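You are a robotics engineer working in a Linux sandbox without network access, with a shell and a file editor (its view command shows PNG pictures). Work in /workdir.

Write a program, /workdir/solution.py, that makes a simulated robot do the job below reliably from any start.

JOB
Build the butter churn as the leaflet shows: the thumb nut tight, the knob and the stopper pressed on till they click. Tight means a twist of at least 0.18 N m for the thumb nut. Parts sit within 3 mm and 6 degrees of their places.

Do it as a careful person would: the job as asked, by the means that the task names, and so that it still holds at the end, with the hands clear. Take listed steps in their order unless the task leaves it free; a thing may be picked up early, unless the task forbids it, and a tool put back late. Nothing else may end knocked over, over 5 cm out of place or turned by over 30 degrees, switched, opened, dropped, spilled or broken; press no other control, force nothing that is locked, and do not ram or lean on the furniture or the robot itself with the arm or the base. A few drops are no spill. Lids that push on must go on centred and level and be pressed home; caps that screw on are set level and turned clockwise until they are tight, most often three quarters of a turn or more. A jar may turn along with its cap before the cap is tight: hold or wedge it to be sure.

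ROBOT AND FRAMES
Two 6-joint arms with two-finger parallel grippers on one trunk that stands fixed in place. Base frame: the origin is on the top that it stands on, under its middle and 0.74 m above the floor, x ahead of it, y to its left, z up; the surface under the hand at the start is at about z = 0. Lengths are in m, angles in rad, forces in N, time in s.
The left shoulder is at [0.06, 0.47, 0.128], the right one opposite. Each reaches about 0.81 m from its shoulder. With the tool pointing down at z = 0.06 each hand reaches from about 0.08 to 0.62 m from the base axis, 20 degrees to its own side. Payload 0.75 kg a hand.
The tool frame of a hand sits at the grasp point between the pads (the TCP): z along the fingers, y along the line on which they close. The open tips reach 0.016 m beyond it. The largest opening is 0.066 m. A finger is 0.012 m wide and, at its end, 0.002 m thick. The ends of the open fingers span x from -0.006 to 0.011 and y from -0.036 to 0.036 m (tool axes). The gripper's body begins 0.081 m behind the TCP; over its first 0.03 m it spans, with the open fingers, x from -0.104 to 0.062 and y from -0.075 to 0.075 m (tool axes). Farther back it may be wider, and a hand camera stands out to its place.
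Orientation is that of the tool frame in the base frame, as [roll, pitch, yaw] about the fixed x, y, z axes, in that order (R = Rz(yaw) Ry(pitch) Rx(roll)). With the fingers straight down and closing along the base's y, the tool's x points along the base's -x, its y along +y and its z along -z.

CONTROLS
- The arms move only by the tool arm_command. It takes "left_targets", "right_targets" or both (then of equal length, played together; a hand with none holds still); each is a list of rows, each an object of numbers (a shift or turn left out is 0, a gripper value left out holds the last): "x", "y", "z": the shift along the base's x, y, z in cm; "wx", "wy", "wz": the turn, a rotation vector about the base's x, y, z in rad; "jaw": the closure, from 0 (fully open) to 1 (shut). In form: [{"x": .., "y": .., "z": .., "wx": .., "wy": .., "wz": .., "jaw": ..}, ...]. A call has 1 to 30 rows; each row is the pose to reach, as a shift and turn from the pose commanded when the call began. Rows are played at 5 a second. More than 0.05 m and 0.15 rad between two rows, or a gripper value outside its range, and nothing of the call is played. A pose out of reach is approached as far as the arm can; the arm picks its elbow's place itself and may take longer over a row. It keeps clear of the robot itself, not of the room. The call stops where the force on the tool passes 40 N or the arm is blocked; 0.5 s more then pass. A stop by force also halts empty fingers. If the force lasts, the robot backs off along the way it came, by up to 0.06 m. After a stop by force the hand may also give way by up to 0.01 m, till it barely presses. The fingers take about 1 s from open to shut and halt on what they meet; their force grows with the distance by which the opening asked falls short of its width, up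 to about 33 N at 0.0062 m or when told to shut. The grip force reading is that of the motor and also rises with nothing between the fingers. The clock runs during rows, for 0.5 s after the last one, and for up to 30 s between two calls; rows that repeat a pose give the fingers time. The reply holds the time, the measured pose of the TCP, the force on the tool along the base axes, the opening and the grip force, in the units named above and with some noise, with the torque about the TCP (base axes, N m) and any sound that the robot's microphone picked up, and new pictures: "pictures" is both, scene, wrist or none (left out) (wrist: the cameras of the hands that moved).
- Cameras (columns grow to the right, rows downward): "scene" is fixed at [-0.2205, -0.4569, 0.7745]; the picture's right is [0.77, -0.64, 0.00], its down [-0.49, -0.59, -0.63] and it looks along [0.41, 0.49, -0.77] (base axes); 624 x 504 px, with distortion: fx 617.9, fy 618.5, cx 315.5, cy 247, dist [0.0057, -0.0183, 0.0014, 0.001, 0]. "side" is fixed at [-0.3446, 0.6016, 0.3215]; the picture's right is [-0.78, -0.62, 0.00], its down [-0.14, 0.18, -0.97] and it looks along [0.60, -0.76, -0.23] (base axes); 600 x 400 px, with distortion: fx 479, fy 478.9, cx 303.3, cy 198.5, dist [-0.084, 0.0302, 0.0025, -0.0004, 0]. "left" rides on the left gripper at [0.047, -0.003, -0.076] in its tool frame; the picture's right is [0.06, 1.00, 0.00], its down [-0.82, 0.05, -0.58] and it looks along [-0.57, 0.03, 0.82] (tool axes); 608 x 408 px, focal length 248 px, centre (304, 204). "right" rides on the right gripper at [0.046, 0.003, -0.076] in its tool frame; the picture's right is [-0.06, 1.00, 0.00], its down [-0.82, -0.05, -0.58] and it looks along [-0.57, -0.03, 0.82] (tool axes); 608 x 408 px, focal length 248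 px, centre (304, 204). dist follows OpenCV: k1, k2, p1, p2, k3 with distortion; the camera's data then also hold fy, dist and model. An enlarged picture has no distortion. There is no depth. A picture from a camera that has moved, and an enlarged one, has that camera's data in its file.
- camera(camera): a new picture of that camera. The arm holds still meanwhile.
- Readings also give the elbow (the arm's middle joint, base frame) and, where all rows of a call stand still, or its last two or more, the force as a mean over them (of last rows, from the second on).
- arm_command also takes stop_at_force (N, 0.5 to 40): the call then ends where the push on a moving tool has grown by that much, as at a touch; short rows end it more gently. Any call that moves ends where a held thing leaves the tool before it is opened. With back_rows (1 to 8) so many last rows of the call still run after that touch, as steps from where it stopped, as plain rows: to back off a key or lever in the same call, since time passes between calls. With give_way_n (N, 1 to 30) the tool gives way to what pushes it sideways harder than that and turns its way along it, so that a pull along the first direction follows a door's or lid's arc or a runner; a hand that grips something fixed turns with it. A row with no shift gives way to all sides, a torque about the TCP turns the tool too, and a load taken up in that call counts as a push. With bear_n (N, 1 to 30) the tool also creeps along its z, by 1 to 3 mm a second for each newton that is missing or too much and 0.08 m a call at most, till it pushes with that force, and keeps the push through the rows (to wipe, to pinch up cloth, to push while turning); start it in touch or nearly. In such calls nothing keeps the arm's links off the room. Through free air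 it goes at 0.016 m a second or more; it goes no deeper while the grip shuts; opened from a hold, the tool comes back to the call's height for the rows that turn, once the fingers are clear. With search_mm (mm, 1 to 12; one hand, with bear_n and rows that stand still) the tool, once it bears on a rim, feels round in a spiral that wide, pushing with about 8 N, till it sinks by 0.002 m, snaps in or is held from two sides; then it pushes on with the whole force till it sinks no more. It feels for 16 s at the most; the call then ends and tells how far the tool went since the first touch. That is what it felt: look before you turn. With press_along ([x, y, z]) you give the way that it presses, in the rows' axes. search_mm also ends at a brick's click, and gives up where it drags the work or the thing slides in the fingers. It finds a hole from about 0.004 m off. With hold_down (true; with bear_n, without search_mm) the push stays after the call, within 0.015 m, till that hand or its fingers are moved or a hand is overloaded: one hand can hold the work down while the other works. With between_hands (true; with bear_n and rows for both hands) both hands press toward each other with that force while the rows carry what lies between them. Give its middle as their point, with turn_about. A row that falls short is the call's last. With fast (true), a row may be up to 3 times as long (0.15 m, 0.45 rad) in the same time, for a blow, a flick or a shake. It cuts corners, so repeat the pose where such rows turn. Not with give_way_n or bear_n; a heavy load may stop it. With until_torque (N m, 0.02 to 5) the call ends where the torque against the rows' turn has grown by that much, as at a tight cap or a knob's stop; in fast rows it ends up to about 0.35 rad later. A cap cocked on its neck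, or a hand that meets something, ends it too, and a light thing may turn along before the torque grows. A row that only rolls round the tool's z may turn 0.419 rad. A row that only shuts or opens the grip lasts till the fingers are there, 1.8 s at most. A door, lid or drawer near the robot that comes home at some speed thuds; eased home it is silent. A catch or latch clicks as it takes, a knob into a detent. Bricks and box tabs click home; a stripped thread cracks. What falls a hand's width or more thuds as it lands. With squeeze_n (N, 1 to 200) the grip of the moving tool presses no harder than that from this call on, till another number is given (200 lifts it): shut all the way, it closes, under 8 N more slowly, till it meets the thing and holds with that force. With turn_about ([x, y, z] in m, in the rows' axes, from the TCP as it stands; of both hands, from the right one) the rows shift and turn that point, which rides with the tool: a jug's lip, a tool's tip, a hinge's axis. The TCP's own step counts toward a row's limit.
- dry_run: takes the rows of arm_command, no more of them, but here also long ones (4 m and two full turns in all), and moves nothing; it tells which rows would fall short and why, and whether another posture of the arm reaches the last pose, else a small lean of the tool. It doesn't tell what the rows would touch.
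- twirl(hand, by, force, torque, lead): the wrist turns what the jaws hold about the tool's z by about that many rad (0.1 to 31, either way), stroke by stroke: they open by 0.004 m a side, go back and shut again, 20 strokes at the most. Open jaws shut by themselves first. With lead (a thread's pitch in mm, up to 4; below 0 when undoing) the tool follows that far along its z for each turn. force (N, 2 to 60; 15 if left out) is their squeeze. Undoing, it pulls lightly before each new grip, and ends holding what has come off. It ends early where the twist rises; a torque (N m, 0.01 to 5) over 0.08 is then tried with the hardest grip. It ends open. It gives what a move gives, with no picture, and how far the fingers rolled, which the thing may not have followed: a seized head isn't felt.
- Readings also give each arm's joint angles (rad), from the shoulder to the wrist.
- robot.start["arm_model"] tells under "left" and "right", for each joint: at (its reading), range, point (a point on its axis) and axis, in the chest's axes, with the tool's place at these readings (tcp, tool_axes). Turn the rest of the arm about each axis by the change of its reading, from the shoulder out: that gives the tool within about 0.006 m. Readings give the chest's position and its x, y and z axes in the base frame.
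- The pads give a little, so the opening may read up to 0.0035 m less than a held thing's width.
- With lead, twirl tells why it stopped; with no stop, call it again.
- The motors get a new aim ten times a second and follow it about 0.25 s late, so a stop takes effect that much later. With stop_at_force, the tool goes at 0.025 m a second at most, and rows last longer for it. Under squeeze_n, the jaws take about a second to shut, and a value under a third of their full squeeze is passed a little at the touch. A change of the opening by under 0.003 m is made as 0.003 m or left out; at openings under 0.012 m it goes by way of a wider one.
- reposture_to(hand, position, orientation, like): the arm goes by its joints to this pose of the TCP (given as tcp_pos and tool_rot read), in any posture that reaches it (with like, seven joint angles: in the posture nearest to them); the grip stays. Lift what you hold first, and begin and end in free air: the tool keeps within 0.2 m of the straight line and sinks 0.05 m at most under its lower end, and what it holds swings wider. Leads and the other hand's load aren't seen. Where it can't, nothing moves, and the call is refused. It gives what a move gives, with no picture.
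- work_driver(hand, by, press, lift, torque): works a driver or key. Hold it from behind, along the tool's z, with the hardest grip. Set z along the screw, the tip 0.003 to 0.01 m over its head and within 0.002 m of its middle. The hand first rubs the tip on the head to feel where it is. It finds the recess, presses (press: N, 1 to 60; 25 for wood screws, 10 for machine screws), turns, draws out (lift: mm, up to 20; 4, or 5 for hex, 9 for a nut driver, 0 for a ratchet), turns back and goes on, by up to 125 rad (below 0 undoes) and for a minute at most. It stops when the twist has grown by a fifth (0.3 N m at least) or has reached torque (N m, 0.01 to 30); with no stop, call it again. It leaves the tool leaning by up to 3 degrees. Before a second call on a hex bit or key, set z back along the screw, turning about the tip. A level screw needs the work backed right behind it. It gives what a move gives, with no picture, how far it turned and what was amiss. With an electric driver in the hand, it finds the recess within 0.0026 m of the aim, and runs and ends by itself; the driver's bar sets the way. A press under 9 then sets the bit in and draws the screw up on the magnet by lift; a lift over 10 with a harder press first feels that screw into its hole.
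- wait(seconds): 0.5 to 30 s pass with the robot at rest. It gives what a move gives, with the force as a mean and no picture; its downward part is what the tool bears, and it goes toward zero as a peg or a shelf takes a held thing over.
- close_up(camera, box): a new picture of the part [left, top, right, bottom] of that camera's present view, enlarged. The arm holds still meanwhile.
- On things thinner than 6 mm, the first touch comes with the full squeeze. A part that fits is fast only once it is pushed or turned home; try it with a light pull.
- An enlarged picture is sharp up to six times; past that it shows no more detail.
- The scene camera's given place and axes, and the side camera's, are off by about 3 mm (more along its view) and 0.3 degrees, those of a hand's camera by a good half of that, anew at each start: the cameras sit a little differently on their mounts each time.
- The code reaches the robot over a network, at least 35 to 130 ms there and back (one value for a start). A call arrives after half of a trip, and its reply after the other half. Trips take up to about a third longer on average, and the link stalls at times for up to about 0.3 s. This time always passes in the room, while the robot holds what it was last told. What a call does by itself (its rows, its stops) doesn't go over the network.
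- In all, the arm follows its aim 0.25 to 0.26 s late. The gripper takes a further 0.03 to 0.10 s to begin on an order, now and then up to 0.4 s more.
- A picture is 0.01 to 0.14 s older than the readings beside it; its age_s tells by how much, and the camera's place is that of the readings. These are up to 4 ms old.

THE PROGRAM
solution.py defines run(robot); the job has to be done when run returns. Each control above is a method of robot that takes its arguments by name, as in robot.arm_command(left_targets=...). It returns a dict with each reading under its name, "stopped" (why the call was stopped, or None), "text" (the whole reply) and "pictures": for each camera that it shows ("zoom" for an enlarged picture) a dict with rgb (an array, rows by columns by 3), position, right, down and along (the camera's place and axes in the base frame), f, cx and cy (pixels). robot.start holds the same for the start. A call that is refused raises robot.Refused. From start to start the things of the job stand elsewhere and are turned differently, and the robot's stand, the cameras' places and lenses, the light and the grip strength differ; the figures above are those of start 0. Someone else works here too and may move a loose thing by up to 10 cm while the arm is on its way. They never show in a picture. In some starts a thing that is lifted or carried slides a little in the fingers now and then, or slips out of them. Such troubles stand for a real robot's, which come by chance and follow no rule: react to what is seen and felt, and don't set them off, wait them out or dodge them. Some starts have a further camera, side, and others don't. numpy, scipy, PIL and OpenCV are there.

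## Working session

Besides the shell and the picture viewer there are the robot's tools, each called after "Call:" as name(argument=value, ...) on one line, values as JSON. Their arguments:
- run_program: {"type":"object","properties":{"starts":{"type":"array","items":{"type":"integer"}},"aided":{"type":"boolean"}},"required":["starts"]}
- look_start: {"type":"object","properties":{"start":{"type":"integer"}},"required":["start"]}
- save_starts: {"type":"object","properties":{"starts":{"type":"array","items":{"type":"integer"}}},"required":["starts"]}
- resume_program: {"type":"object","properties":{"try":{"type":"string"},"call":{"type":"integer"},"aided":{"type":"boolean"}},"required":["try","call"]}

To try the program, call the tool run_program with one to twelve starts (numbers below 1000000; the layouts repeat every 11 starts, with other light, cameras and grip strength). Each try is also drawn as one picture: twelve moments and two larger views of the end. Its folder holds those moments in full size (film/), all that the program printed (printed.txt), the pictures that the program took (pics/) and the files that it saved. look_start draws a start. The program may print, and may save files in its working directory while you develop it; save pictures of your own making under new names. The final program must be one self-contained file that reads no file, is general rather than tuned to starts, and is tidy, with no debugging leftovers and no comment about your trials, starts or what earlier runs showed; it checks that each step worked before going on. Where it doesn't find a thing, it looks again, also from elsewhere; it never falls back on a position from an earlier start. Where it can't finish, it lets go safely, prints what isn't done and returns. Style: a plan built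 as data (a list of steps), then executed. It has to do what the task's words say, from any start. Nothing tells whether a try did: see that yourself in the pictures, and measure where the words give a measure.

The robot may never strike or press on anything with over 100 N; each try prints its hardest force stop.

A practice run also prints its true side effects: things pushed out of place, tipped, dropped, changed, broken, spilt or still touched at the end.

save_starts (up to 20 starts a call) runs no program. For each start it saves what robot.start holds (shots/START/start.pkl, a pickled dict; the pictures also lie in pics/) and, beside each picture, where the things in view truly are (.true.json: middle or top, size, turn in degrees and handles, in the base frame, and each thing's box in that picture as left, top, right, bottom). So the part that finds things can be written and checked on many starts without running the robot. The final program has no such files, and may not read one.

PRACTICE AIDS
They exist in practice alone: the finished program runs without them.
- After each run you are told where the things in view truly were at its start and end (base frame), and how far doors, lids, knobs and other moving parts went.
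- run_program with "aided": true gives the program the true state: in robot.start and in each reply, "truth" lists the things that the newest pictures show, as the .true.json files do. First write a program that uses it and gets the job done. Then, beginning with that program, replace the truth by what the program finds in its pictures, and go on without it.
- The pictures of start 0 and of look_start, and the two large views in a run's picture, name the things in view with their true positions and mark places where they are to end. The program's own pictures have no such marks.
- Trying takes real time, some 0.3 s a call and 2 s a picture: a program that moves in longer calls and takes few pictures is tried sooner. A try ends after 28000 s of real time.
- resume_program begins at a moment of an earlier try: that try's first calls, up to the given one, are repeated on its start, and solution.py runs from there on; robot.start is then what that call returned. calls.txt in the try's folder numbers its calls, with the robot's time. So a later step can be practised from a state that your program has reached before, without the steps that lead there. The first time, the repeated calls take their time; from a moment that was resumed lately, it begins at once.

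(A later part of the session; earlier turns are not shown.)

```bash
cd /workdir && cat src/h_bench.py src/d_parts.py
```

```text
# ---------------------------------------------------------------- finding things and moving among them

LEAST_SCORE = {"shaft": 0.3, "washer": 0.42, "lower dasher": 0.26, "upper dasher": 0.26, "lid": 0.35, "crank": 0.4}
CLEARANCE = 15 * MM
SIDE_ROOM = 582 * MM
LEVELS = np.array([0, 80, 110, 140, 170, 200, 240, 280, 320]) * MM


def fence_gap(balls):
    """How far the balls stay from the slanted space at the back, where the leaflet stands."""
    x, y, z, radius = np.moveaxis(balls, -1, 0)
    return np.max([(0.33 + 0.5 * z - x) / np.hypot(1, 0.5), np.abs(y + 0.05) - 0.26, z - 0.27], 0) - radius


def column_gap(balls, top, radius):
    radial = np.linalg.norm(balls[..., :2] - top[:2], axis=-1) - radius
    above = balls[..., 2] - top[2]
    return np.where((radial > 0) & (above > 0), np.hypot(radial, above), np.maximum(radial, above)) - balls[..., 3]


class Bench:
    """The hands, the things, and the stack of those that are built together."""

    def __init__(self, robot):
        self.link = Link(robot)
        self.hands = {side: Hand(self.link, side) for side in ("left", "right")}
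        self.things = {name: Thing(name, foot * MM) for name, foot in FEET.items()}
        self.stack = [self.things["pot"]]
        self.holders = {}

    def other(self, hand):
        return self.hands["left" if hand.side == "right" else "right"]

    @property
    def base(self):
        """The part by which the stack is best found."""
        return self.things["lid" if self.things["lid"] in self.stack else "pot"]

    @property
    def top(self):
        return max(member.foot + member.shape.height for member in self.stack)

    def standing(self):
        return [thing for thing in self.things.values() if isinstance(thing.frame, Snapshot)]

    def under(self, point):
        """The parts of the stack that lie under and round a point on it."""
        return [member for member in self.stack
                if point[2] > 60 * MM and np.linalg.norm((member.centre - point)[:2]) < member.shape.radius]

    def columns(self, spared=()):
        """The top and the radius of a column round each thing that stands and each empty holder."""
        return [*self.holders.values(), *((thing.pose[:3, 3] + UP * thing.shape.height, thing.shape.radius)
                                          for thing in self.standing() if thing not in spared)]

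    def gaps(self, hand, path, spared=(), opening=None):
        """For each obstacle, how far the hand stays from it at each point of a path."""
        balls = np.array([hand.balls(joints, opening) for joints in path])
        theirs = self.other(hand).balls()
        between = np.linalg.norm(balls[..., None, :3] - theirs[:, :3], axis=-1) - balls[..., None, 3] - theirs[:, 3]
        _, y, z, radius = np.moveaxis(balls, -1, 0)
        gaps = [fence_gap(balls), between.min(-1), z - radius + 10 * MM, SIDE_ROOM - np.abs(y) - radius]
        return np.array(gaps + [column_gap(balls, *column) for column in self.columns(spared)]).min(-1)

    def route(self, hand, goal, opening):
        """The lowest clear way to a pose: straight up, across, and straight down."""
        origin = hand.pose
        rises, drops = (np.unique(np.maximum(LEVELS - end[2, 3], 0)) for end in (origin, goal))
        for rise, drop in sorted(itertools.product(rises, drops), key=sum):
            over = hand.solve(shifted(goal, UP * drop))
            if over is None:
                continue
            try:
                path = hand.line(shifted(origin, UP * rise), 30 * MM) if rise else [hand.joints]
                path += hand.arc(path[-1], over) + (hand.line(goal, 25 * MM, over) if drop else [])
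            except Setback:
                continue
            gaps = self.gaps(hand, [hand.joints] + path, opening=max(opening or 0, hand.opening))
            if (gaps.min(1) > np.minimum(CLEARANCE, gaps[:, [0, -1]].min(1)) - 3 * MM).all() and hand.permits(path):
                return path
        raise Setback(f"the {hand.side} hand has no clear way to {np.round(goal[:3, 3], 3)}")

    def travel(self, hand, goal, opening=None):
        if not hand.follow(self.route(hand, goal, opening), opening):
            raise hand.fell_short()

    def stand_at(self, hand, x, side, z):
        position = np.array([x, side if hand.side == "left" else -side, z]) * MM
        if hand.held:
            position[2] += hand.held.local[2, 3]
        self.travel(hand, pose(position, hand_rotation(0, 12 * DEG)), None if hand.held else WIDEST)

    def rest(self, hand):
        if np.linalg.norm(np.abs(hand.pose[:3, 3]) - np.array(REST) * MM) > 30 * MM:
            self.stand_at(hand, *REST)

    def blinds(self, view, thing, alone=False):
        """What may hide a thing in a view, as it moves alone or with its stack."""
        camera, held = inverse(view.frame.pose), view.frame.hand.held
        if thing is held:
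            return []
        others = [other for other in self.stack if other.frame and other is not thing and (thing in self.stack or other.name == "pot")]
        anchor = apply(camera, thing.centre) if others and thing in self.stack and not alone else None
        return [(other.shape, camera @ other.pose, anchor) for other in others] + ([(held.shape, camera @ held.pose, None)] if held else [])

    def match(self, view, thing, guess, span, slack, tilt, spin, alone=False):
        """The best fit of a thing near a guess in the base frame."""
        blinds, hinge = self.blinds(view, thing, alone), thing.hinge if alone else None
        fits = locate(view, thing.shape, inverse(view.frame.pose) @ guess, span, slack, tilt, spin, blinds, hinge=hinge)
        return max(fits, key=lambda fit: fit.score * fit.count / (fit.count + 15), default=Fit(guess))

    @staticmethod
    def holds_up(thing, fit):
        return fit.score > LEAST_SCORE.get(thing.name, 0.45) and fit.count > 25

    def see(self, view, thing, span, slack, tilt, spin=0.0, alone=False):
        """Finds a thing again near where it was, moved alone or with its stack; tells whether it is there."""
        fit = self.match(view, thing, thing.pose, span, slack, tilt, spin, alone)
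        if not self.holds_up(thing, fit):
            return False
        if alone:
            thing.place(view.frame, view.frame.pose @ fit.pose)
        else:
            self.shift_with(thing, view.frame, view.frame.pose @ fit.pose)
        return True

    def sight(self, hand, thing, span, spin=0.0):
        """Looks anew at a standing thing and learns from it; tells whether it is there."""
        before = thing.centre
        view = hand.look(thing.surroundings(min(span, 15 * MM), max(thing.shape.face[2] - 70 * MM, 0)))
        if not any(self.see(view, thing, reach, 8 * MM, 2 * DEG, spin) for reach in (span, 8 * MM)):
            return False
        self.see(view, thing, 2 * MM, 8 * MM, 3 * DEG, min(spin, 6 * DEG))
        thing.stay += np.linalg.norm((thing.centre - before)[:2]) > 25 * MM
        hand.note(thing)
        return True

    def glance(self, hand):
        """Where this hand sees the middle of the stack; what the other hand knows of it stays as it is."""
        known = [(member, member.frame, member.local) for member in self.stack]
        seen, centre = self.sight(hand, self.base, 30 * MM), self.base.centre
        for member, frame, local in known:
            member.frame, member.local = frame, local
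        if not seen:
            raise Setback("the churn isn't seen from the side")
        return centre

    def is_free(self, thing, placed):
        """Whether a thing could stand at this place, where no other known one does."""
        taken = [(top, 20 * MM) for name, (top, _) in self.holders.items() if name != thing.name]
        taken += [(other.pose[:3, 3], max(20 * MM, 0.7 * other.shape.outline[:, 0].max())) for other in self.standing() if other is not thing]
        return thing in self.stack or all(np.linalg.norm((placed[:3, 3] - place)[:2]) > reach for place, reach in taken)

    def likely_places(self, views, thing):
        """The poses at which a thing may stand in these (view, middle, span), the likeliest first."""
        found = []
        for view, middle, span in views:
            camera = view.frame.pose
            guess = inverse(camera) @ pose([*middle, thing.foot])
            for fit in locate(view, thing.shape, guess, span, 6 * MM, 2 * DEG, np.pi, self.blinds(view, thing), int(span / 0.025)):
                placed = upright(camera @ fit.pose, thing.shape.face)
                if fit.score > 0.22 and fit.share > 0.4 and self.is_free(thing, placed):
                    found.append((fit.score * fit.share, placed))
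        places = []
        for _, placed in sorted(found, key=lambda pair: -pair[0]):
            if all(np.linalg.norm((placed - other)[:3, 3]) > 10 * MM for other in places):
                places.append(placed)
        return places

    def pick_out(self, hand, views, thing):
        """Looks closer at the likeliest places of a thing in wide views; tells whether it is at one of them."""
        best = None
        for placed in self.likely_places(views, thing)[:3]:
            trial = Thing(thing.name, thing.foot)
            trial.place(Snapshot(hand), placed)
            view = hand.look(trial.surroundings(8 * MM))
            spin, share = (np.pi, 0.6) if thing.shape.radius < 20 * MM else (8 * DEG, 0.3)
            closer = self.match(view, thing, placed, 4 * MM, 16 * MM, 3 * DEG, spin)
            if self.holds_up(thing, closer) and closer.share > share and (best is None or closer.score > best[0].score):
                best = closer, view.frame
                if closer.score > LEAST_SCORE.get(thing.name, 0.45) + 0.1:
                    break
        if best:
            self.shift_with(thing, best[1], best[1].pose @ best[0].pose)
            thing.stay += 1
            hand.note(thing)
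        return best is not None

    def shift_with(self, thing, frame, placed):
        """Sets a thing's pose; if it is in the stack, the whole stack goes along."""
        if thing in self.stack and thing.frame:
            shift = apply(placed, thing.shape.face) - thing.centre
            for member in self.stack:
                member.place(frame, shifted(member.pose, shift))
        thing.place(frame, placed)

    def search(self, hand, things, lookouts):
        """Goes from one lookout to the next till all these things are found; tells whether they were."""
        self.rest(self.other(hand))
        for lookout in lookouts:
            try:
                self.stand_at(hand, *lookout, LOOKOUT_HEIGHT)
            except Setback:
                continue
            middle = hand.pose[:2, 3] + [0.02, 0]
            views = [(hand.look(), middle, 0.16)]
            things = [thing for thing in things if not self.pick_out(hand, views, thing)]
            if any(thing.shape.radius < 20 * MM for thing in things):
                tiles = [middle + 0.1 * np.array(step) for step in itertools.product((-1, 0, 1), repeat=2)]
                views = [(hand.look(np.c_[disc(0.07, *tile), np.full(24, 0.015)]), tile, 0.055) for tile in tiles]
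                things = [thing for thing in things if thing.shape.radius > 20 * MM or not self.pick_out(hand, views, thing)]
            if not things:
                return True
        return False

    def survey(self, step):
        """Finds anew those parts of a survey that aren't built in yet."""
        things = [self.things[name] for name in step.parts if self.things[name] not in self.stack[1:]]
        for thing in things:
            thing.frame = thing.local = None
        self.search(self.hands[step.hand], things, step.lookouts)

    def find_churn(self, hand):
        if not self.search(hand, [self.base], POT_LOOKOUTS):
            raise Setback("the churn isn't found")


def ring(bore, radius, height, outer=0.6, inner=0.5):
    return [(bore + inner, 0), (radius - outer, 0), (radius, outer), (radius, height - outer), (radius - outer, height),
            (bore + inner, height), (bore, height - inner), (bore, inner)]


GREY = ((0, 360), (0, 0.25), (0.15, 1))
SHAPES = {
    "pot": Shape([(0, 0), (70, 0), (70, 11.5), (67, 14.5), (52, 14.5), (52, 110), (52.25, 115.6), (50.1, 115.6),
                  (50.1, 18), (10.6, 18), (10.6, 36), (6.2, 36), (5.2, 35), (5.2, 18), (0, 18)], (115.6, 52.25, 50.1)),
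    "shaft": Shape([(0, 18), (10, 18), (10, 22), (3, 22), (3, 153), (2, 154), (0, 154)], (125,), GREY,
                   [(hexagon(12), 22, 125), (hexagon(8), 125, 136)], period=60 * DEG),
    "dasher": Shape([(0, 0), (13.1, 0), (13.1, 23), (12.1, 24), (0, 24)], (23.5, 13, 6.7), ((22, 52), (0.15, 0.68), (0.2, 1)),
                    [(bar(12, 37, 5.5, k * 60 * DEG), 0, 12.5) for k in range(6)], [(hexagon(12.8), 0, 24)], 60 * DEG),
    "spacer": Shape(ring(7.3, 12, 14), (14, 11.9, 7.4), ((190, 245), (0.28, 1), (0.08, 1))),
    "lid": Shape([(10.4, 0), (47, 0), (49, 2), (49, 9), (56, 9), (56, 15), (54, 17), (17, 17), (17, 26.8), (15.8, 28),
                  (11.4, 28), (10.4, 27)], (15, 56), ((8, 36), (0.3, 0.9), (0.12, 1)),
                 holes=[(disc(9.2, 34.6), 0, 17)], period=360 * DEG),
    "bush": Shape([(7.3, 0), (8.9, 0), (9.9, 1), (9.9, 12), (15, 12), (15, 19.4), (14.4, 20), (7.3, 20)], (20, 15, 7.3),
                  ((0, 360), (0, 0.25), (0.3, 1))),
    "stopper": Shape([(0, 0), (7, 0), (8.5, 1.5), (8.5, 10), (12, 10), (12, 22.5), (10.5, 24), (0, 24)], (22.5, 12),
                     ((100, 150), (0.33, 1), (0.08, 1))),
    "crank": Shape([(0, 0), (12, 0), (12, 11.4), (11.4, 12), (0, 12)], (12, 12, 4.5), ((-15, 14), (0.42, 1), (0.12, 1)),
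                   [([(7, -7.4), (58.5, -7.4), (61.7, -6.1), (63, -2.9), (63, 2.9), (61.7, 6.1), (58.5, 7.4), (7, 7.4)], 2, 10),
                    (disc(3, 55), 10, 23.5)], [(hexagon(8.5, 0), 0, 12)], 360 * DEG),
    "washer": Shape(ring(3.5, 11, 3, 0.5), (2.7, 11, 3.7), GREY),
    "nut": Shape([(3.3, 0), (7.6, 0), (7.6, 4), (14.4, 4), (14.4, 15), (3.3, 15)], (15, 14.4, 3.3),
                 ((32, 58), (0.5, 1), (0.15, 1))),
    "knob": Shape([(0, 0), (8.8, 0), (9.2, 6.5), (11.5, 20.8), (11.5, 28.5), (8.9, 34), (0, 34)], (27, 11.5),
                  ((0, 360), (0, 0.4), (0, 0.38))),
}


class Fingers:
    """The two fingers at an opening, in the tool's frame: their outline and its sharp stretches."""

    OUTLINE = np.array([(8.3, 0, 16), (-1.3, 0, 16), (-30, 7, -72), (0, 90, -80), (23, 60, -40), (23, 30, -40),
                        (16.5, 21, -26), (8.3, 1.8, 16)]) * MM
    LINES = np.array([[(8.3, 0, 15.9), (-1.3, 0, 15.9)], [(-1.3, 0, 16), (-22.8, 5.3, -50)],
                      [(8.3, 1.8, 16), (14.5, 15.7, -15)]]) * MM
    face = np.zeros(3)

    def __init__(self, opening):
        self.outlines = [(self.OUTLINE + [0, opening / 2, 0]) * [1, side, 1] for side in (1, -1)]
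        self.lines = np.vstack([(self.LINES + [0, opening / 2, 0]) * [1, side, 1] for side in (1, -1)])

    def edges(self, eye):
        return np.vstack([Shape.stroke(start, end, 0.7 * MM) for start, end in self.lines])
```

```bash
cd /workdir && cat src/e_vision.py; cat devtail.py
```

```text
# ---------------------------------------------------------------- pictures

class View:
    """A picture with its camera; things are given by their poses in the camera's frame."""

    def __init__(self, picture):
        self.rgb = picture["rgb"]
        axes = np.stack([picture["right"], picture["down"], picture["along"]], 1)
        self.given = pose(picture["position"], Rotation.from_matrix(axes).as_matrix())
        self.focal = np.array([picture["f"], picture.get("fy", picture["f"])])
        self.centre = np.array([picture["cx"], picture["cy"]]) - 0.5
        self.distortion = np.array(picture.get("dist", np.zeros(5)), float)
        self.size = np.array(self.rgb.shape[1::-1])
        self.free = np.ones(self.rgb.shape[:2], np.uint8)
        self.image = 16 * np.sqrt(self.rgb.astype(np.float32) + 4)
        self.tensor = gradient_tensor(self.image, 0.9)
        self.layer_sets = {}
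        self.faint = max(0.7, 2.0 * float(np.sqrt(np.median(self.tensor[..., 0] + self.tensor[..., 2]))))

    def project(self, points):
        flat = points[..., :2] / np.maximum(points[..., 2:], 1e-3)
        if self.distortion.any():
            k1, k2, p1, p2, k3 = self.distortion[:5]
            x, y = np.clip(flat[..., 0], -1.5, 1.5), np.clip(flat[..., 1], -1.5, 1.5)
            r2 = x * x + y * y
            radial = 1 + r2 * (k1 + r2 * (k2 + r2 * k3))
            flat = np.stack([x * radial + 2 * p1 * x * y + p2 * (r2 + 2 * x * x),
                             y * radial + p1 * (r2 + 2 * y * y) + 2 * p2 * x * y], -1)
        return flat * self.focal + self.centre

    def cover(self, outlines):
        """Leaves out what lies behind these outlines."""
        polygons = [np.round(self.project(outline)).astype(np.int32) for outline in outlines]
        for polygon in polygons:
            cv2.fillPoly(self.free, [polygon], 0)
        cv2.polylines(self.free, polygons, True, 0, int(4 + self.focal[0] / 120))

    def shows(self, pixels):
        inside = ((pixels > 2) & (pixels < self.size - 3)).all(-1)
        cells = np.clip(np.round(pixels), 0, self.size - 1).astype(int)
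        return inside & (self.free[cells[..., 1], cells[..., 0]] > 0)

    def sample(self, layer, pixels):
        pixels = pixels.astype(np.float32)
        return cv2.remap(layer, pixels[..., 0], pixels[..., 1], cv2.INTER_LINEAR, borderMode=cv2.BORDER_REPLICATE)

    def edge_strength(self, pixels, normals):
        """The contrast across lines with these normals, less the contrast along them."""
        xx, xy, yy = np.moveaxis(self.sample(self.tensor, pixels), -1, 0)
        across = normals[..., 0] ** 2 * xx + 2 * normals[..., 0] * normals[..., 1] * xy + normals[..., 1] ** 2 * yy
        return np.sqrt(np.maximum(across - 3 * (xx + yy - across), 0))

    def layers(self, size):
        """For each of 18 directions, the clearest edge across it in a square round each pixel, with a border."""
        if size not in self.layer_sets:
            layers = []
            for strength in directed_strengths(self.tensor):
                layer = np.where(self.free > 0, strength / (strength + 2 * self.faint), np.float32(0.25))
                layers.append(np.pad(cv2.dilate(layer, np.ones((size, size), np.uint8)), 1, constant_values=0.25))
            self.layer_sets[size] = np.array(layers)
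        return self.layer_sets[size]


def directed_strengths(tensor):
    xx, xy, yy = np.moveaxis(tensor, -1, 0)
    for angle in np.arange(18) * 10 * DEG:
        across = np.float32(np.cos(angle) ** 2 * xx + np.sin(2 * angle) * xy + np.sin(angle) ** 2 * yy)
        yield np.sqrt(np.maximum(across - 3 * (xx + yy - across), 0))


def gradient_tensor(image, blur):
    smooth = cv2.GaussianBlur(image, (0, 0), blur)
    dx, dy = (cv2.Scharr(smooth, cv2.CV_32F, *order) / 32 for order in ((1, 0), (0, 1)))
    return np.stack([(dx * dx).mean(-1), (dx * dy).mean(-1), (dy * dy).mean(-1)], -1)


def visible_edges(shape, placed, blinds=()):
    """The edges of a shape that the camera can see past the blinds, a list of (shape, pose, anchor).
    A blind with an anchor goes along as the shape's face moves from there."""
    edges = shape.edges(inverse(placed)[:3, 3])
    for blind, where, anchor in blinds:
        where = where if anchor is None else shifted(where, apply(placed, shape.face) - anchor)
        if len(edges):
            edges = edges[~blind.hides(apply(inverse(where) @ placed, edges[:, :3]), inverse(where)[:3, 3])]
    return edges


def trace(view, edges, placed):
    """Pixels and normals of the edges in a view, and which of them it shows."""
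    points = apply(placed, edges[:, :3])
    pixels = view.project(points)
    along = view.project(points + 1e-4 * edges[:, 3:] @ placed[:3, :3].T) - pixels
    length = np.linalg.norm(along, axis=1) * points[:, 2] / view.focal[0] / 1e-4
    return pixels, unit(along[:, ::-1] * [1, -1]), view.shows(pixels) & (length > 0.15) & (points[:, 2] > 0.01)


def edge_matches(view, edges, placed, pivot, reach):
    """For each edge point the picture's edges along its normal, and how it moves with the pose's six freedoms."""
    pixels, normals, shown = trace(view, edges, placed)
    pixels, normals, points = pixels[shown], normals[shown], edges[shown, :3]
    if len(points) < 8:
        return None
    offsets = np.arange(-np.ceil(reach), np.ceil(reach) + 0.1, 0.5)
    probes = pixels[:, None] + offsets[:, None] * normals[:, None]
    strength = view.edge_strength(probes, normals[:, None]) * view.shows(probes)
    before, middle, after = strength[:, :-2], strength[:, 1:-1], strength[:, 2:]
    peaks = np.where((middle > before) & (middle >= after), middle, 0)
    peaks *= peaks > 0.25 * cv2.dilate(peaks, np.ones((1, 9), np.uint8))
    best = np.argsort(-peaks, 1)[:, :5]
    places = offsets[1:-1] + 0.25 * (before - after) / np.minimum(before - 2 * middle + after, -1e-6)
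    peaks, places = np.take_along_axis(peaks, best, 1), np.take_along_axis(places, best, 1)
    moves = [np.tile(axis, (len(points), 1)) for axis in np.eye(3)] + [np.cross(axis, points - pivot) for axis in np.eye(3)]
    slopes = [((view.project(apply(placed, points + 1e-5 * move)) - pixels) * normals).sum(1) / 1e-5 for move in moves]
    return np.where(peaks > 0, places, 0), peaks ** 2 / (peaks ** 2 + view.faint ** 2), np.stack(slopes, 1)


class Fit:
    """A pose, the share of the shape's edges in view that the picture bears out, their number, and their share of all."""

    def __init__(self, placed, score=0.0, count=0, share=0.0):
        self.pose, self.score, self.count, self.share = placed, score, count, share


def refine(view, shape, guess, doubt, reach=4.0, blinds=(), prior=None, pivot=None):
    """Moves a shape till its edges lie on the picture's. doubt holds the spreads (x, y, z and three turns about
    the pivot) by which it may differ from the prior pose; reach is how many pixels off the guess may be."""
    prior = guess if prior is None else prior
    pivot = shape.face if pivot is None else pivot
    stiffness = np.diag(1 / np.square(doubt))
    millimetre = MM * view.focal[0] / max(apply(guess, pivot)[2], 0.02)
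    finest = max(0.7, 0.1 * millimetre)
    placed = guess
    for lap, spreads in enumerate((np.geomspace(max(reach / 2, 1.7 * finest), 1.7 * finest, 8),
                                   finest * np.array([1.7, 1.4, 1.2, 1.2]), [finest] * 4)):
        if lap < 2:
            edges = visible_edges(shape, placed, blinds)
        matches = edge_matches(view, edges, placed, pivot, 2.5 * spreads[0] + 1)
        if matches is None:
            return Fit(guess)
        places, strengths, slopes = matches
        back = inverse(placed) @ prior
        pull = np.r_[apply(back, pivot) - pivot, turn_vector(back[:3, :3])]
        step = np.zeros(6)
        for spread in spreads:
            weights = strengths * np.exp(-0.5 * ((places - (slopes @ step)[:, None]) / spread) ** 2)
            score = float(weights.max(1).mean())
            weights *= strengths / (weights.sum(1, keepdims=True) + 0.15)
            weights *= min(1.0, 80 / len(places)) / (spread ** 2 + (0.25 * millimetre) ** 2)
            step = np.linalg.solve(slopes.T @ (weights.sum(1)[:, None] * slopes) + stiffness,
                                   slopes.T @ (weights * places).sum(1) + stiffness @ pull)
        placed = placed @ pose(pivot + step[:3], turn(step[3:])) @ pose(-pivot)
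    return Fit(placed, score, len(places), len(places) / len(edges))


def face_matches(view, shape, guess, span, slack, keep):
    """Looks over the plane of a shape's face for its circles and colour, up to span from the guess and slack
    nearer or farther; gives the likeliest poses."""
    middle, radius = apply(guess, shape.face), shape.face_radii[0]
    distance = np.linalg.norm(middle)
    cell = max(min(radius / 22, 0.8 * MM), 0.7 * distance / view.focal[0], span / 280)
    steps = int(slack / distance * radius / cell + 0.5)
    scales = 1 + np.arange(-steps, steps + 1) * cell / radius
    border, half = int(radius * scales[-1] / cell) + 2, int(span / cell)
    ticks = np.arange(-half - border, half + border + 1) * cell
    pixels = view.project(apply(guess, np.stack([*np.meshgrid(ticks, ticks), np.zeros((len(ticks),) * 2)], -1) + shape.face))
    image = view.sample(cv2.GaussianBlur(view.image, (0, 0), max(0.3, 0.4 * cell * view.focal[0] / distance)), pixels)
    shown = cv2.erode(np.float32(view.shows(pixels)), np.ones((3, 3), np.uint8))
    width = 2 * half + 1
    scores = np.zeros((len(scales), width, width), np.float32)
    for angle, strength in zip(np.arange(18) * 10 * DEG, directed_strengths(gradient_tensor(image, 0.8))):
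        layer = np.float32(shown * strength / (strength + 2.5 * view.faint) + 0.12 * (1 - shown))
        spokes = np.outer(np.r_[shape.face_radii, -shape.face_radii], [np.cos(angle), np.sin(angle)]) / cell
        for score, scale in zip(scores, scales):
            for column, row in np.round(spokes * scale).astype(int) + border:
                score += layer[row:row + width, column:column + width]
    band = np.zeros((2 * border + 1,) * 2, np.float32)
    cv2.circle(band, (border, border), int(0.8 * radius / cell), 1.0, 1)
    likeness = cv2.filter2D(shown * shape.likeness(image ** 2 / 256 - 4) + 0.5 * (1 - shown), -1, band / band.sum())
    scores *= 0.1 + likeness[border:-border, border:-border]
    found = []
    for _ in range(keep):
        index, row, column = np.unravel_index(scores.argmax(), scores.shape)
        seen = apply(guess, shape.face + [(column - half) * cell, (row - half) * cell, 0])
        found.append((shifted(guess, seen / scales[index] - middle), shifted(guess, seen - middle)))
        gap = 3 if span < 30 * MM else int(min(radius, 8 * MM) / cell)
        scores[:, max(row - gap, 0):row + gap + 1, max(column - gap, 0):column + gap + 1] = 0
    return found


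def slide(view, shape, placed, span, spin, blinds, keep, hinge=None):
    """Shifts a shape sideways, or tips it about a hinge, and turns it about its axis; gives the best fits."""
    scale = view.focal[0] / max(apply(placed, UP * shape.height)[2], 0.03)
    step = max(min(span / 12, 1.5 * MM), 1.5 / scale, 0.25 * MM)
    layers = view.layers(2 * int(step * scale / 2) + 1)
    ticks = np.arange(-int(span / step), int(span / step) + 1) * step
    shifts = np.stack([*np.meshgrid(ticks, ticks), np.zeros((len(ticks),) * 2)], -1).reshape(-1, 3) @ placed[:3, :3].T
    notch = np.clip(1.3 * step / shape.radius, 1.5 * DEG, 5 * DEG)
    notches = int(min(spin, shape.period / 2) / notch + 0.5) if shape.period else 0
    angles = np.arange(-notches, notches + 1) * notch
    scores = np.zeros((len(angles), len(shifts)))
    for index, angle in enumerate(angles):
        if index % 7 == 0:
            edges = visible_edges(shape, spun(placed, angles[index:index + 7].mean()), blinds)
            edges = edges[::1 + len(edges) // 400]
        _, normals, shown = trace(view, edges, spun(placed, angle))
        levers = 1.0 if hinge is None else (edges[shown, 2, None, None] - hinge[2]) / (shape.face - hinge)[2]
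        pixels = view.project(apply(spun(placed, angle), edges[shown, :3])[:, None] + levers * shifts)
        cells = np.clip(pixels + 1.5, 0, view.size + 1).astype(int)
        bins = np.round(np.arctan2(normals[shown, 1], normals[shown, 0]) / (10 * DEG)).astype(int) % 18
        scores[index] = layers[bins[:, None], cells[..., 1], cells[..., 0]].sum(0) / (shown.sum() + 10)
    scores = scores.reshape(len(angles), len(ticks), len(ticks))
    found = []
    for _ in range(keep):
        index, row, column = np.unravel_index(scores.argmax(), scores.shape)
        shift = shifts[row * len(ticks) + column]
        moved = shifted(placed, shift) if hinge is None else tipped(placed, hinge, shape.face, shift)
        found.append(Fit(spun(moved, angles[index]), scores.max()))
        scores[np.abs(angles - angles[index]) < 4.5 * notch, max(row - 2, 0):row + 3, max(column - 2, 0):column + 3] = 0
    return found


def edge_search(view, shape, guess, span, blinds, keep):
    """Slides a shape over a wide area, tile by tile; gives the likeliest poses."""
    tiles = int(np.ceil(span / (30 * MM)))
    ticks = (2 * np.arange(tiles) + 1 - tiles) * span / tiles
    fits = [fit for x in ticks for y in ticks for fit in slide(view, shape, guess @ pose([x, y, 0]), span / tiles, 0, blinds, 2)]
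    return [fit.pose for fit in sorted(fits, key=lambda fit: -fit.score)[:keep]]


def colour_share(view, shape, placed):
    """How much of what shows of a shape's face has its colour."""
    pixels = view.project(apply(placed, np.c_[disc(0.8 * shape.face_radii[0]), np.zeros(24)] + shape.face))
    shown = view.shows(pixels)
    return shape.likeness(view.sample(view.rgb, pixels[None]))[0, shown].sum() / max(shown.sum(), 6)


def locate(view, shape, guess, span, slack, tilt, spin=0.0, blinds=(), keep=3, hinge=None):
    """Fits of a shape up to span beside the guess, slack above or below it, tilt and spin away, the best first."""
    if span <= 8 * MM:
        starts = [(fit.pose, guess) for fit in slide(view, shape, guess, span, spin, blinds, keep, hinge) + [Fit(guess)]]
    else:
        if len(shape.face_radii):
            starts = [pair for pair in face_matches(view, shape, guess, span, slack, keep) if colour_share(view, shape, pair[0]) > 0.4]
        else:
            starts = [(start, start) for start in edge_search(view, shape, guess, span, blinds, keep)]
        if shape.period:
            starts = [(slide(view, shape, start, 1.5 * MM, spin, blinds, 1)[0].pose, prior) for start, prior in starts]
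    doubt = [span / 2, span / 2, slack / 2, tilt, tilt, np.clip(spin / 2, 0.005, 0.1)]
    lever = 0.5 * shape.height * tilt + slack * shape.radius / guess[2, 3]
    fits = [refine(view, shape, start, doubt, 4 + view.focal[0] * lever / start[2, 3], blinds, pose(prior[:3, 3], start[:3, :3]))
            for start, prior in starts]
    return sorted(fits, key=lambda fit: -fit.score)


# ======== development tail
import pickle, time, traceback
_print, DEBUG = print, open('debug.txt', 'w')
def print(*a, **k):
    _print(*a, file=DEBUG, flush=True)
    if not str(a[0]).startswith((' ', '==', 'CHECK', 'PRESS', 'TWIRL')): _print(*a)
LOG, FITS, NOW = [], [], {"n": 0, "truth": {}, "pic": None, "step": ""}
NAMES = {'churn pot': 'pot', 'churn shaft': 'shaft', 'wooden dasher': 'dasher', 'blue spacer': 'spacer', 'churn lid': 'lid', 'white bush': 'bush',
         'red crank': 'crank', 'steel washer': 'washer', 'green stopper': 'stopper', 'thumb nut': 'nut', 'black knob': 'knob'}
_call, _match, _look, _run, _perform, _align, _lower = Link.call, Bench.match, Hand.look, run, Setting.perform, Task.align, Setting.lower
def _logged(s, name, **kw):
    NOW["n"] += 1
    r = _call(s, name, **kw)
    if "truth" in r and r.get("pictures"):
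        NOW["truth"] = {}
        for t in r["truth"]:
            if t["name"] in NAMES: NOW["truth"].setdefault(NAMES[t["name"]], []).append(t)
    LOG.append(dict(n=NOW["n"], name=name, kw=kw, step=NOW["step"], r={k: v for k, v in r.items() if k != "pictures"}))
    if r.get("stopped"): print(f"   #{NOW['n']} STOPPED", r["stopped"])
    if "heard" in r: print(f"   #{NOW['n']} SOUND", r["heard"])
    return r
Link.call = _logged
def _looked(s, points=None):
    v = _look(s, points); v.n = NOW["n"]; return v
Hand.look = _looked
def _matched(s, view, thing, guess, span, slack, tilt, spin, alone=False):
    f = _match(s, view, thing, guess, span, slack, tilt, spin, alone); h = view.frame.hand; cam = view.frame.pose; held = thing is h.held
    W = cam @ f.pose; d = (apply(W, thing.shape.face) - apply(guess, thing.shape.face)) / MM
    tr = NOW["truth"].get(thing.name.split()[-1], []); e = ""
    if tr and f.count:
        mid = apply(W, [0.027 * (thing.name == "crank"), 0, thing.shape.height / 2]); t = min(tr, key=lambda t: np.linalg.norm(mid - t["centre"]))
        e = f" err {np.round((mid - t['centre']) / MM).astype(int)} tilt {t['tilt']}/{np.arccos(min(W[2, 2], 1)) / DEG:.1f}"
        if thing.shape.period: e += f" yaw {wrap(heading(W) - (t['yaw'] + 30 * (thing.shape.period < 2)) * DEG, thing.shape.period) / DEG:.0f}"
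    print(f"     #{view.n} {'held ' if held else ''}{thing.name} s{span / MM:.0f} {f.score:.2f}/{f.count}{'' if s.holds_up(thing, f) else ' NO'} d {np.round(d, 1) if f.count else ''}{e}")
    FITS.append(dict(n=view.n, name=thing.name, side=h.side, held=held, guess=inverse(cam) @ guess, pose=f.pose, score=f.score, count=f.count, cam=cam,
                     args=(span, slack, tilt, spin), mount=h.mount, opening=h.opening, step=NOW["step"], joints=view.frame.joints, truth=tr,
                     blinds=[(k, p, a) for sh, p, a in s.blinds(view, thing, alone) for k in SHAPES if SHAPES[k] is sh]))
    return f
Bench.match = _matched
def _aligned(s, aim, point, watch, tolerance, above=0.0):
    def w():
        watch(); e = apply(aim(), point()) - apply(s.hand.pose, point())
        print(f"   align tol {tolerance / MM:.1f} miss {np.round(s.hand.miss(point(), aim())[:2] / MM, 1)} above {-e[2] / MM:.1f} rot {np.round(turn_vector(aim()[:3, :3] @ s.hand.pose[:3, :3].T) / DEG, 1)}")
    return _align(s, aim, point, w, tolerance, above)
_trim, _dip = Arm.trim, Arm.dip
def _trimmed(s, point, goal, tolerance):
    m, n = s.miss(point, goal), NOW["n"]; _trim(s, point, goal, tolerance)
    print(f"    trim {np.round(m[:2] / MM, 1)} -> {np.round(s.miss(point, goal)[:2] / MM, 1)} in {NOW['n'] - n}")
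def _dipped(s, depth, *a, **k):
    q, z = s.joints, s.pose[2, 3]; r = _dip(s, depth, *a, **k)
    print(f"    dip {depth / MM:.1f} -> {(z - s.pose[2, 3]) / MM:.1f} dq {np.round((s.joints - q) * 1e3).astype(int)}"); return r
Arm.trim, Arm.dip = _trimmed, _dipped
Task.align = _aligned
def _lowered(s, height):
    _lower(s, height)
    print(f"   lower to {height / MM:.1f} -> {s.height() / MM:.1f} F {s.hand.read('contact_force')}")
Setting.lower = _lowered
_gate, _shake = Setting.pass_gate, Arm.shake
def _gated(s, gate):
    n = NOW["n"]; _gate(s, gate); print(f"   GATE {s.thing.name}/{s.guide.name} passed by {gate.height - s.height() / MM:.1f} lat {np.linalg.norm((s.thing.pose - s.seat(0))[:2, 3]) / MM:.1f} in {NOW['n'] - n} calls")
def _shaken(s, command, size, stride, *a):
    z = s.pose[2, 3]; r = _shake(s, command, size, stride, *a)
    if stride < 3: print(f"    RUB sank {(z - s.pose[2, 3]) / MM:.1f}")
    return r
Setting.pass_gate, Arm.shake = _gated, _shaken
def save(tag, obj):
    link = obj.link if isinstance(obj, Bench) else obj.bench.link
    ids = {id(link): "link", **{id(v): k for k, v in SHAPES.items()}}
    class P(pickle.Pickler):
        def persistent_id(s, o):
            if isinstance(o, Step): return "step:" + o.part
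            if isinstance(o, Grip): return "grip:" + next(p.part for p in PLAN if getattr(p, "grip", 0) is o)
            if isinstance(o, type) and globals().get(o.__name__) is o and o is not Rotation: return "class:" + o.__name__
            return ids.get(id(o))
        def reducer_override(s, o):
            return (object.__new__, (type(o),), o.__dict__) if type(o) in (Bench, Hand, Thing, Snapshot, Chain) or isinstance(o, Task) else NotImplemented
    with open(f"state_{tag.replace(' ', '_')}_{NOW['n']}.pkl", "wb") as f: P(f).dump(obj)
def resume(robot, states, last=None):
    import base64, io
    n, part, data = min(states, key=lambda e: np.abs(np.array(e[0]) - np.r_[robot.start["left_tcp_pos"], robot.start["right_tcp_pos"]]).sum())[1:]
    bench = load(io.BytesIO(base64.b64decode(data)), robot, n); names = [getattr(p, "part", "") for p in PLAN]
    for t in bench.stack[1:]:
        foot = PLAN[names.index(t.name)].foot * MM; t.place(t.frame, shifted(t.pose, UP * (foot - t.foot))); t.foot = foot
    if bench.things["bush"] in bench.stack: bench.things["shaft"].hinge = None
    execute(bench, PLAN[names.index(part):last and names.index(last) + 1])
    for hand in bench.hands.values(): bench.rest(hand)
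def load(file, robot, n):
    link = Link(robot); NOW["n"] = n
    class U(pickle.Unpickler):
        def persistent_load(s, k):
            kind, _, name = k.partition(":")
            if kind in ("step", "grip"):
                p = next(p for p in PLAN if isinstance(p, Step) and p.part == name); return p if kind == "step" else p.grip
            return link if k == "link" else globals()[name] if kind == "class" else SHAPES[k]
    return U(file).load()
def _performed(s):
    NOW["step"] = s.thing.name
    print(f"== {s.thing.name} #{NOW['n']} t {s.bench.link.reading['clock']} offsets {np.round(s.hand.offsets / DEG, 1)}")
    s.hand.call("wait", seconds=0.5); save(s.thing.name, s.bench)
    try: _perform(s)
    except Setback as e: print(f"SETBACK {s.thing.name} #{NOW['n']}: {e}"); s.bench.link.call("camera", camera="scene"); raise
    print(f"   stance {np.round(np.array(s.stance or 0) / DEG)} place yaw {yaw_of(s.hand.pose) / DEG:.0f}")
Setting.perform = _performed
_seat, _stroke, _send, _survey, _slide, _choose = Setting.look_at_seat, Screwing.stroke, Arm.send, Bench.survey, Shifting.slide, Shifting.perform
def _seated(s):
    r = _seat(s); print("CHECK", s.thing.name, np.round((s.thing.pose - s.seat(s.thing.foot))[:3, 3] / MM, 1)); return r
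def _stroked(s, *angle):
    r = _stroke(s, *angle); h = s.hand
    print("TWIRL", round(s.twist, 2), "yaw", round(yaw_of(h.pose) / DEG), "h", round(s.height() / MM, 1), "z", round(h.pose[2, 3] / MM, 1), "L", s.bench.other(h).read("tcp_pos"),
          [(k, NOW["truth"][k][0]["centre"], NOW["truth"][k][0]["yaw"]) for k in ("nut", "crank") if k in NOW["truth"]]); return r
def _sent(s, commands, opening=None, **o):
    r = _send(s, commands, opening, **o)
    if "bear_n" in o: print("PRESS", o["bear_n"], s.read("tcp_pos"), s.read("contact_force"))
    return r
def _surveyed(s, step):
    print(f"== survey {step.hand} #{NOW['n']}"); _survey(s, step)
    missing = [n for n in step.parts if s.things[n].frame is None]
    if missing: print("MISSING", missing)
def _slid(s):
    print("SLIDE", s.hand.side, np.round(s.thing.centre / MM), np.round(s.way(10 * MM) / MM)); _slide(s)
def _shifted(s):
    try: _choose(s)
    except Setback as e: print(f"SETBACK shift #{NOW['n']}: {e}"); raise
Setting.look_at_seat, Screwing.stroke, Arm.send, Bench.survey, Shifting.slide, Shifting.perform = _seated, _stroked, _sent, _surveyed, _slid, _shifted
RESUME = None
def run(robot):
    np.set_printoptions(suppress=True)
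    try: RESUME(robot) if RESUME else _run(robot)
    except Exception: print(traceback.format_exc())
    finally: print(f"end #{NOW['n']} t {LOG[-1]['r'].get('clock')}"); pickle.dump(dict(log=LOG, fits=FITS), open("log.pkl", "wb"))
```

```bash
cd /workdir && grep -nE "== |lid s|SETBACK" runs/024_start604/debug.txt | awk 'NR<=90' | cut -c1-150
```

```text
1:== survey left #0
2:     #6 lid s4 0.77/678 d [ 0.5 -0.8 -4.6] err [ 5 -3 -4] tilt 0/1.5 yaw -3
7:== survey right #13
9:== survey right #19
21:== shaft #52 t 52.8 offsets [ 0.   0.2  0.  -0.6 -0.6  3.5]
85:== lower dasher #99 t 117.2 offsets [ 0.  -0.1 -0.2  1.   1.2  0.5]
133:== spacer #146 t 181.7 offsets [ 0.   0.2  0.  -0.5 -0.7  4.9]
168:== upper dasher #183 t 225.7 offsets [-0.   0.1 -0.2  0.8  1.4  1.2]
219:== lid #236 t 298.9 offsets [-0.   0.2 -0.3  0.8  1.1  1.8]
220:     #242 lid s20 0.66/613 d [-0.6 -0.3 -0.2] err [-3  0 -2] tilt 0/0.1 yaw -1
221:     #242 lid s2 0.66/613 d [ 0. -0. -0.] err [-3  0 -3] tilt 0/0.2 yaw -1
224:     #246 lid s5 0.62/590 d [ 0.3 -0.5  0.6] err [-3 -1 -1] tilt 0/0.2 yaw -1
227:     #248 lid s5 0.61/569 d [-0.3  0.1 -0.1] err [-3 -1 -1] tilt 0/0.1 yaw -2
229:     #251 held lid s2 0.63/482 d [0.  0.1 0.1] err [-4 -1 -1] tilt 0/0.4 yaw -2
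230:     #251 held lid s6 0.63/484 d [0.  0.1 0.1] err [-4 -1 -1] tilt 0/0.4 yaw -2
231:     #251 held lid s6 0.63/484 d [0.  0.1 5. ] err [-4 -1 -1] tilt 0/0.4 yaw -2
232:     #251 held lid s6 0.63/473 d [ 0.9  1.1 -0. ] err [-4 -1 -1] tilt 0/0.4 yaw -2
233:     #251 held lid s6 0.63/484 d [-0.9 -0.9 -0.1] err [-4 -1 -1] tilt 0/0.5 yaw -2
234:     #251 held lid s6 0.63/477 d [ 0.9 -0.7 -0.7] err [-4 -1 -1] tilt 0/0.5 yaw -2
235:     #251 held lid s6 0.63/484 d [-0.9  0.9  0.6] err [-4 -1 -1] tilt 0/0.5 yaw -2
242:     #265 held lid s2 0.68/253 d [0.  0.  0.8] err [-4 -1 -1] tilt 1/1.1 yaw -1
248:     #268 held lid s2 0.64/252 d [ 0.  -0.   0.1] err [-5 -1 -1] tilt 1/1.5 yaw -1
253:     #271 held lid s2 0.65/251 d [-0. -0.  0.] err [-5 -1 -1] tilt 0/0.2 yaw -1
257:     #273 held lid s2 0.67/252 d [-0.   0.  -0.1] err [-4 -1 -1] tilt 1/1.7 yaw -2
262:     #277 held lid s2 0.64/253 d [ 0.  0. -0.] err [-4  0 -2] tilt 1/0.4 yaw -2
266:     #280 held lid s2 0.63/253 d [-0.  0. -0.] err [-5  0 -1] tilt 1/0.3 yaw -1
272:     #286 held lid s2 0.64/253 d [-0. -0.  0.] err [-4  0 -2] tilt 2/1.1 yaw -1
276:     #288 held lid s2 0.64/253 d [-0.   0.   0.1] err [-4  0 -1] tilt 1/0.5 yaw -1
280:     #291 lid s8 0.64/605 d [ 0.5  1.4 -1.8] err [-4  0 -2] tilt 0/0.2 yaw -1
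283:== bush #292 t 371.4 offsets [-0.   0.3  0.  -0.6 -0.7  5. ]
299:     #313 lid s25 0.71/413 d [ 7.9 -1.4 -0.6] err [ 4 -2 -3] tilt 0/0.4 yaw 23
300:     #313 lid s2 0.71/408 d [ 0. -0.  0.] err [ 4 -2 -3] tilt 0/0.4 yaw 23
324:     #330 lid s4 0.51/315 d [ 0.5  0.3 -0.6] err [ 4 -2 -3] tilt 0/0.1 yaw 23
328:     #332 lid s4 0.52/317 d [0.3 0.  0.1] err [ 4 -2 -3] tilt 0/0.5 yaw 23
332:     #334 lid s4 0.47/327 d [-0.  -0.1 -0.3] err [ 4 -2 -3] tilt 0/0.3 yaw 23
338:== stopper #339 t 423.7 offsets [-0.   0.2 -0.4  0.9  1.2  2. ]
356:     #364 lid s25 0.59/411 d [-7.8  0.4  1. ] err [-5 -1 -2] tilt 0/0.5 yaw 21
357:     #364 lid s2 0.59/409 d [-0. -0.  0.] err [-5 -1 -2] tilt 0/0.5 yaw 21
366:     #368 lid s4 0.81/279 d [-0.1  0.1 -0.2] err [-5 -1 -2] tilt 0/0.1 yaw 21
370:     #370 lid s4 0.72/224 d [ 0.1 -0.2 -0.2] err [-5 -1 -2] tilt 0/0.3 yaw 21
375:     #373 lid s4 0.72/221 d [0.1 0.1 0.1] err [-5 -1 -2] tilt 0/0.3 yaw 21
379:     #375 lid s4 0.70/225 d [0.1 0.1 0. ] err [-5 -1 -2] tilt 0/0.3 yaw 21
383:     #379 lid s4 0.69/226 d [ 0.2  0.2 -0. ] err [-5 -1 -2] tilt 0/0.3 yaw 21
388:     #381 lid s4 0.69/226 d [-0.4 -0.3  0.1] err [-5 -1 -2] tilt 0/0.2 yaw 21
393:     #384 lid s4 0.71/223 d [ 0.2  0.1 -0.3] err [-5 -1 -2] tilt 0/0.4 yaw 21
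397:     #387 lid s4 0.66/225 d [-0.3  0.2  0.1] err [-5 -1 -2] tilt 0/0.3 yaw 21
401:     #389 lid s4 0.69/228 d [ 0.3 -0.4  0. ] err [-5 -1 -2] tilt 0/0.3 yaw 21
405:     #393 lid s4 0.69/227 d [-0.2 -0.   0.2] err [-5 -1 -2] tilt 0/0.2 yaw 21
410:     #396 lid s4 0.71/225 d [ 0.1  0.3 -0.3] err [-5 -1 -2] tilt 0/0.4 yaw 21
415:     #400 lid s4 0.68/230 d [-0.3 -0.1  0.2] err [-6 -1 -2] tilt 0/0.2 yaw 21
420:     #403 lid s4 0.70/225 d [ 0.6 -0.4  0.2] err [-5 -1 -2] tilt 0/0.2 yaw 21
421:SETBACK stopper #403: the stopper doesn't go in
422:== stopper #406 t 518.7 offsets [-0.   0.2 -0.3  1.   1.1  2.1]
423:     #412 lid s25 0.59/398 d [-0.   0.  -0.1] err [-5 -1 -2] tilt 0/0.3 yaw 23
424:     #412 lid s2 0.59/398 d [-0. -0.  0.] err [-5 -1 -2] tilt 0/0.3 yaw 23
427:     #416 lid s4 0.80/276 d [-0.5 -0.1 -0.4] err [-6 -1 -2] tilt 0/0.1 yaw 23
431:     #421 lid s4 0.69/218 d [0.3 0.  0.3] err [-5 -1 -2] tilt 0/0.4 yaw 23
435:     #423 lid s4 0.69/224 d [ 0.1 -0.  -0.2] err [-5 -1 -2] tilt 0/0.2 yaw 23
440:     #426 lid s4 0.73/219 d [ 0.1 -0.  -0.1] err [-5 -1 -2] tilt 0/0.3 yaw 23
445:     #430 lid s4 0.70/224 d [-0.1 -0.1  0.2] err [-5 -1 -2] tilt 0/0.3 yaw 23
450:     #433 lid s4 0.73/218 d [ 0.3 -0.1  0.1] err [-5 -1 -2] tilt 0/0.4 yaw 23
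454:     #436 lid s4 0.69/220 d [-0.1 -0.  -0.1] err [-5 -1 -2] tilt 0/0.4 yaw 23
459:     #439 lid s4 0.69/222 d [-0.2  0.2 -0. ] err [-5 -1 -2] tilt 0/0.2 yaw 23
464:     #442 lid s4 0.70/220 d [ 0.1 -0.1 -0.1] err [-5 -1 -2] tilt 0/0.3 yaw 23
468:     #446 lid s4 0.68/220 d [-0.1 -0.1 -0.1] err [-5 -1 -2] tilt 0/0.4 yaw 23
473:     #449 lid s4 0.71/215 d [ 0.1 -0.   0.4] err [-5 -1 -2] tilt 0/0.4 yaw 23
474:SETBACK stopper #449: the stopper doesn't go in
475:== stopper #457 t 594.9 offsets [-0.   0.1 -0.3  1.   1.1  2.1]
476:== survey left #458
493:     #480 lid s25 0.56/388 d [-0.3  0.3 -0. ] err [-6 -1 -2] tilt 0/0.2 yaw 23
494:     #480 lid s2 0.56/388 d [0. 0. 0.] err [-6 -1 -2] tilt 0/0.2 yaw 23
498:     #486 lid s4 0.80/282 d [ 0.3 -0.1 -0.3] err [-5 -1 -2] tilt 0/0.2 yaw 23
502:     #490 lid s4 0.70/232 d [0.  0.2 0.4] err [-5 -1 -1] tilt 0/0.3 yaw 23
506:     #494 lid s4 0.69/226 d [ 0.  -0.  -0.2] err [-5 -1 -2] tilt 0/0.2 yaw 23
510:     #498 lid s4 0.70/225 d [-0.  0. -0.] err [-5 -1 -2] tilt 0/0.2 yaw 23
515:     #501 lid s4 0.69/225 d [-0.1  0.2 -0. ] err [-5  0 -2] tilt 0/0.3 yaw 23
520:     #505 lid s4 0.67/230 d [-0.  -0.5  0.3] err [-5 -1 -1] tilt 0/0.2 yaw 23
524:     #509 lid s4 0.73/227 d [ 0.2  0.1 -0.3] err [-5 -1 -2] tilt 0/0.2 yaw 23
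528:     #513 lid s4 0.69/235 d [ 0.1 -0.2 -0. ] err [-5 -1 -2] tilt 0/0.2 yaw 23
533:     #516 lid s4 0.67/227 d [ 0.3 -0.6 -0. ] err [-5 -1 -2] tilt 0/0.3 yaw 23
536:     #521 lid s4 0.70/232 d [-0.3 -0.2  0. ] err [-5 -1 -2] tilt 0/0.4 yaw 23
541:     #524 lid s4 0.69/224 d [ 0.1 -0.4  0.1] err [-5 -1 -2] tilt 0/0.3 yaw 23
545:     #529 lid s4 0.69/230 d [-0.1  0.1 -0. ] err [-5 -1 -2] tilt 0/0.2 yaw 23
549:     #533 lid s4 0.70/227 d [ 0.1 -0.1  0. ] err [-5 -1 -1] tilt 0/0.3 yaw 23
553:     #536 lid s4 0.68/225 d [-0.2  0.   0. ] err [-5 -1 -1] tilt 0/0.2 yaw 23
558:     #539 lid s4 0.67/222 d [ 0.3  0.2 -0.1] err [-5 -1 -2] tilt 0/0.3 yaw 23
559:SETBACK stopper #539: the stopper doesn't go in
560:== stopper #542 t 728.9 offsets [-0.   0.1 -0.3  1.   1.1  2.2]
561:     #548 lid s25 0.57/391 d [-0.   0.   0.5] err [-5 -1 -1] tilt 0/0.4 yaw 24
562:     #548 lid s2 0.57/391 d [ 0. -0.  0.] err [-5 -1 -1] tilt 0/0.4 yaw 24
```

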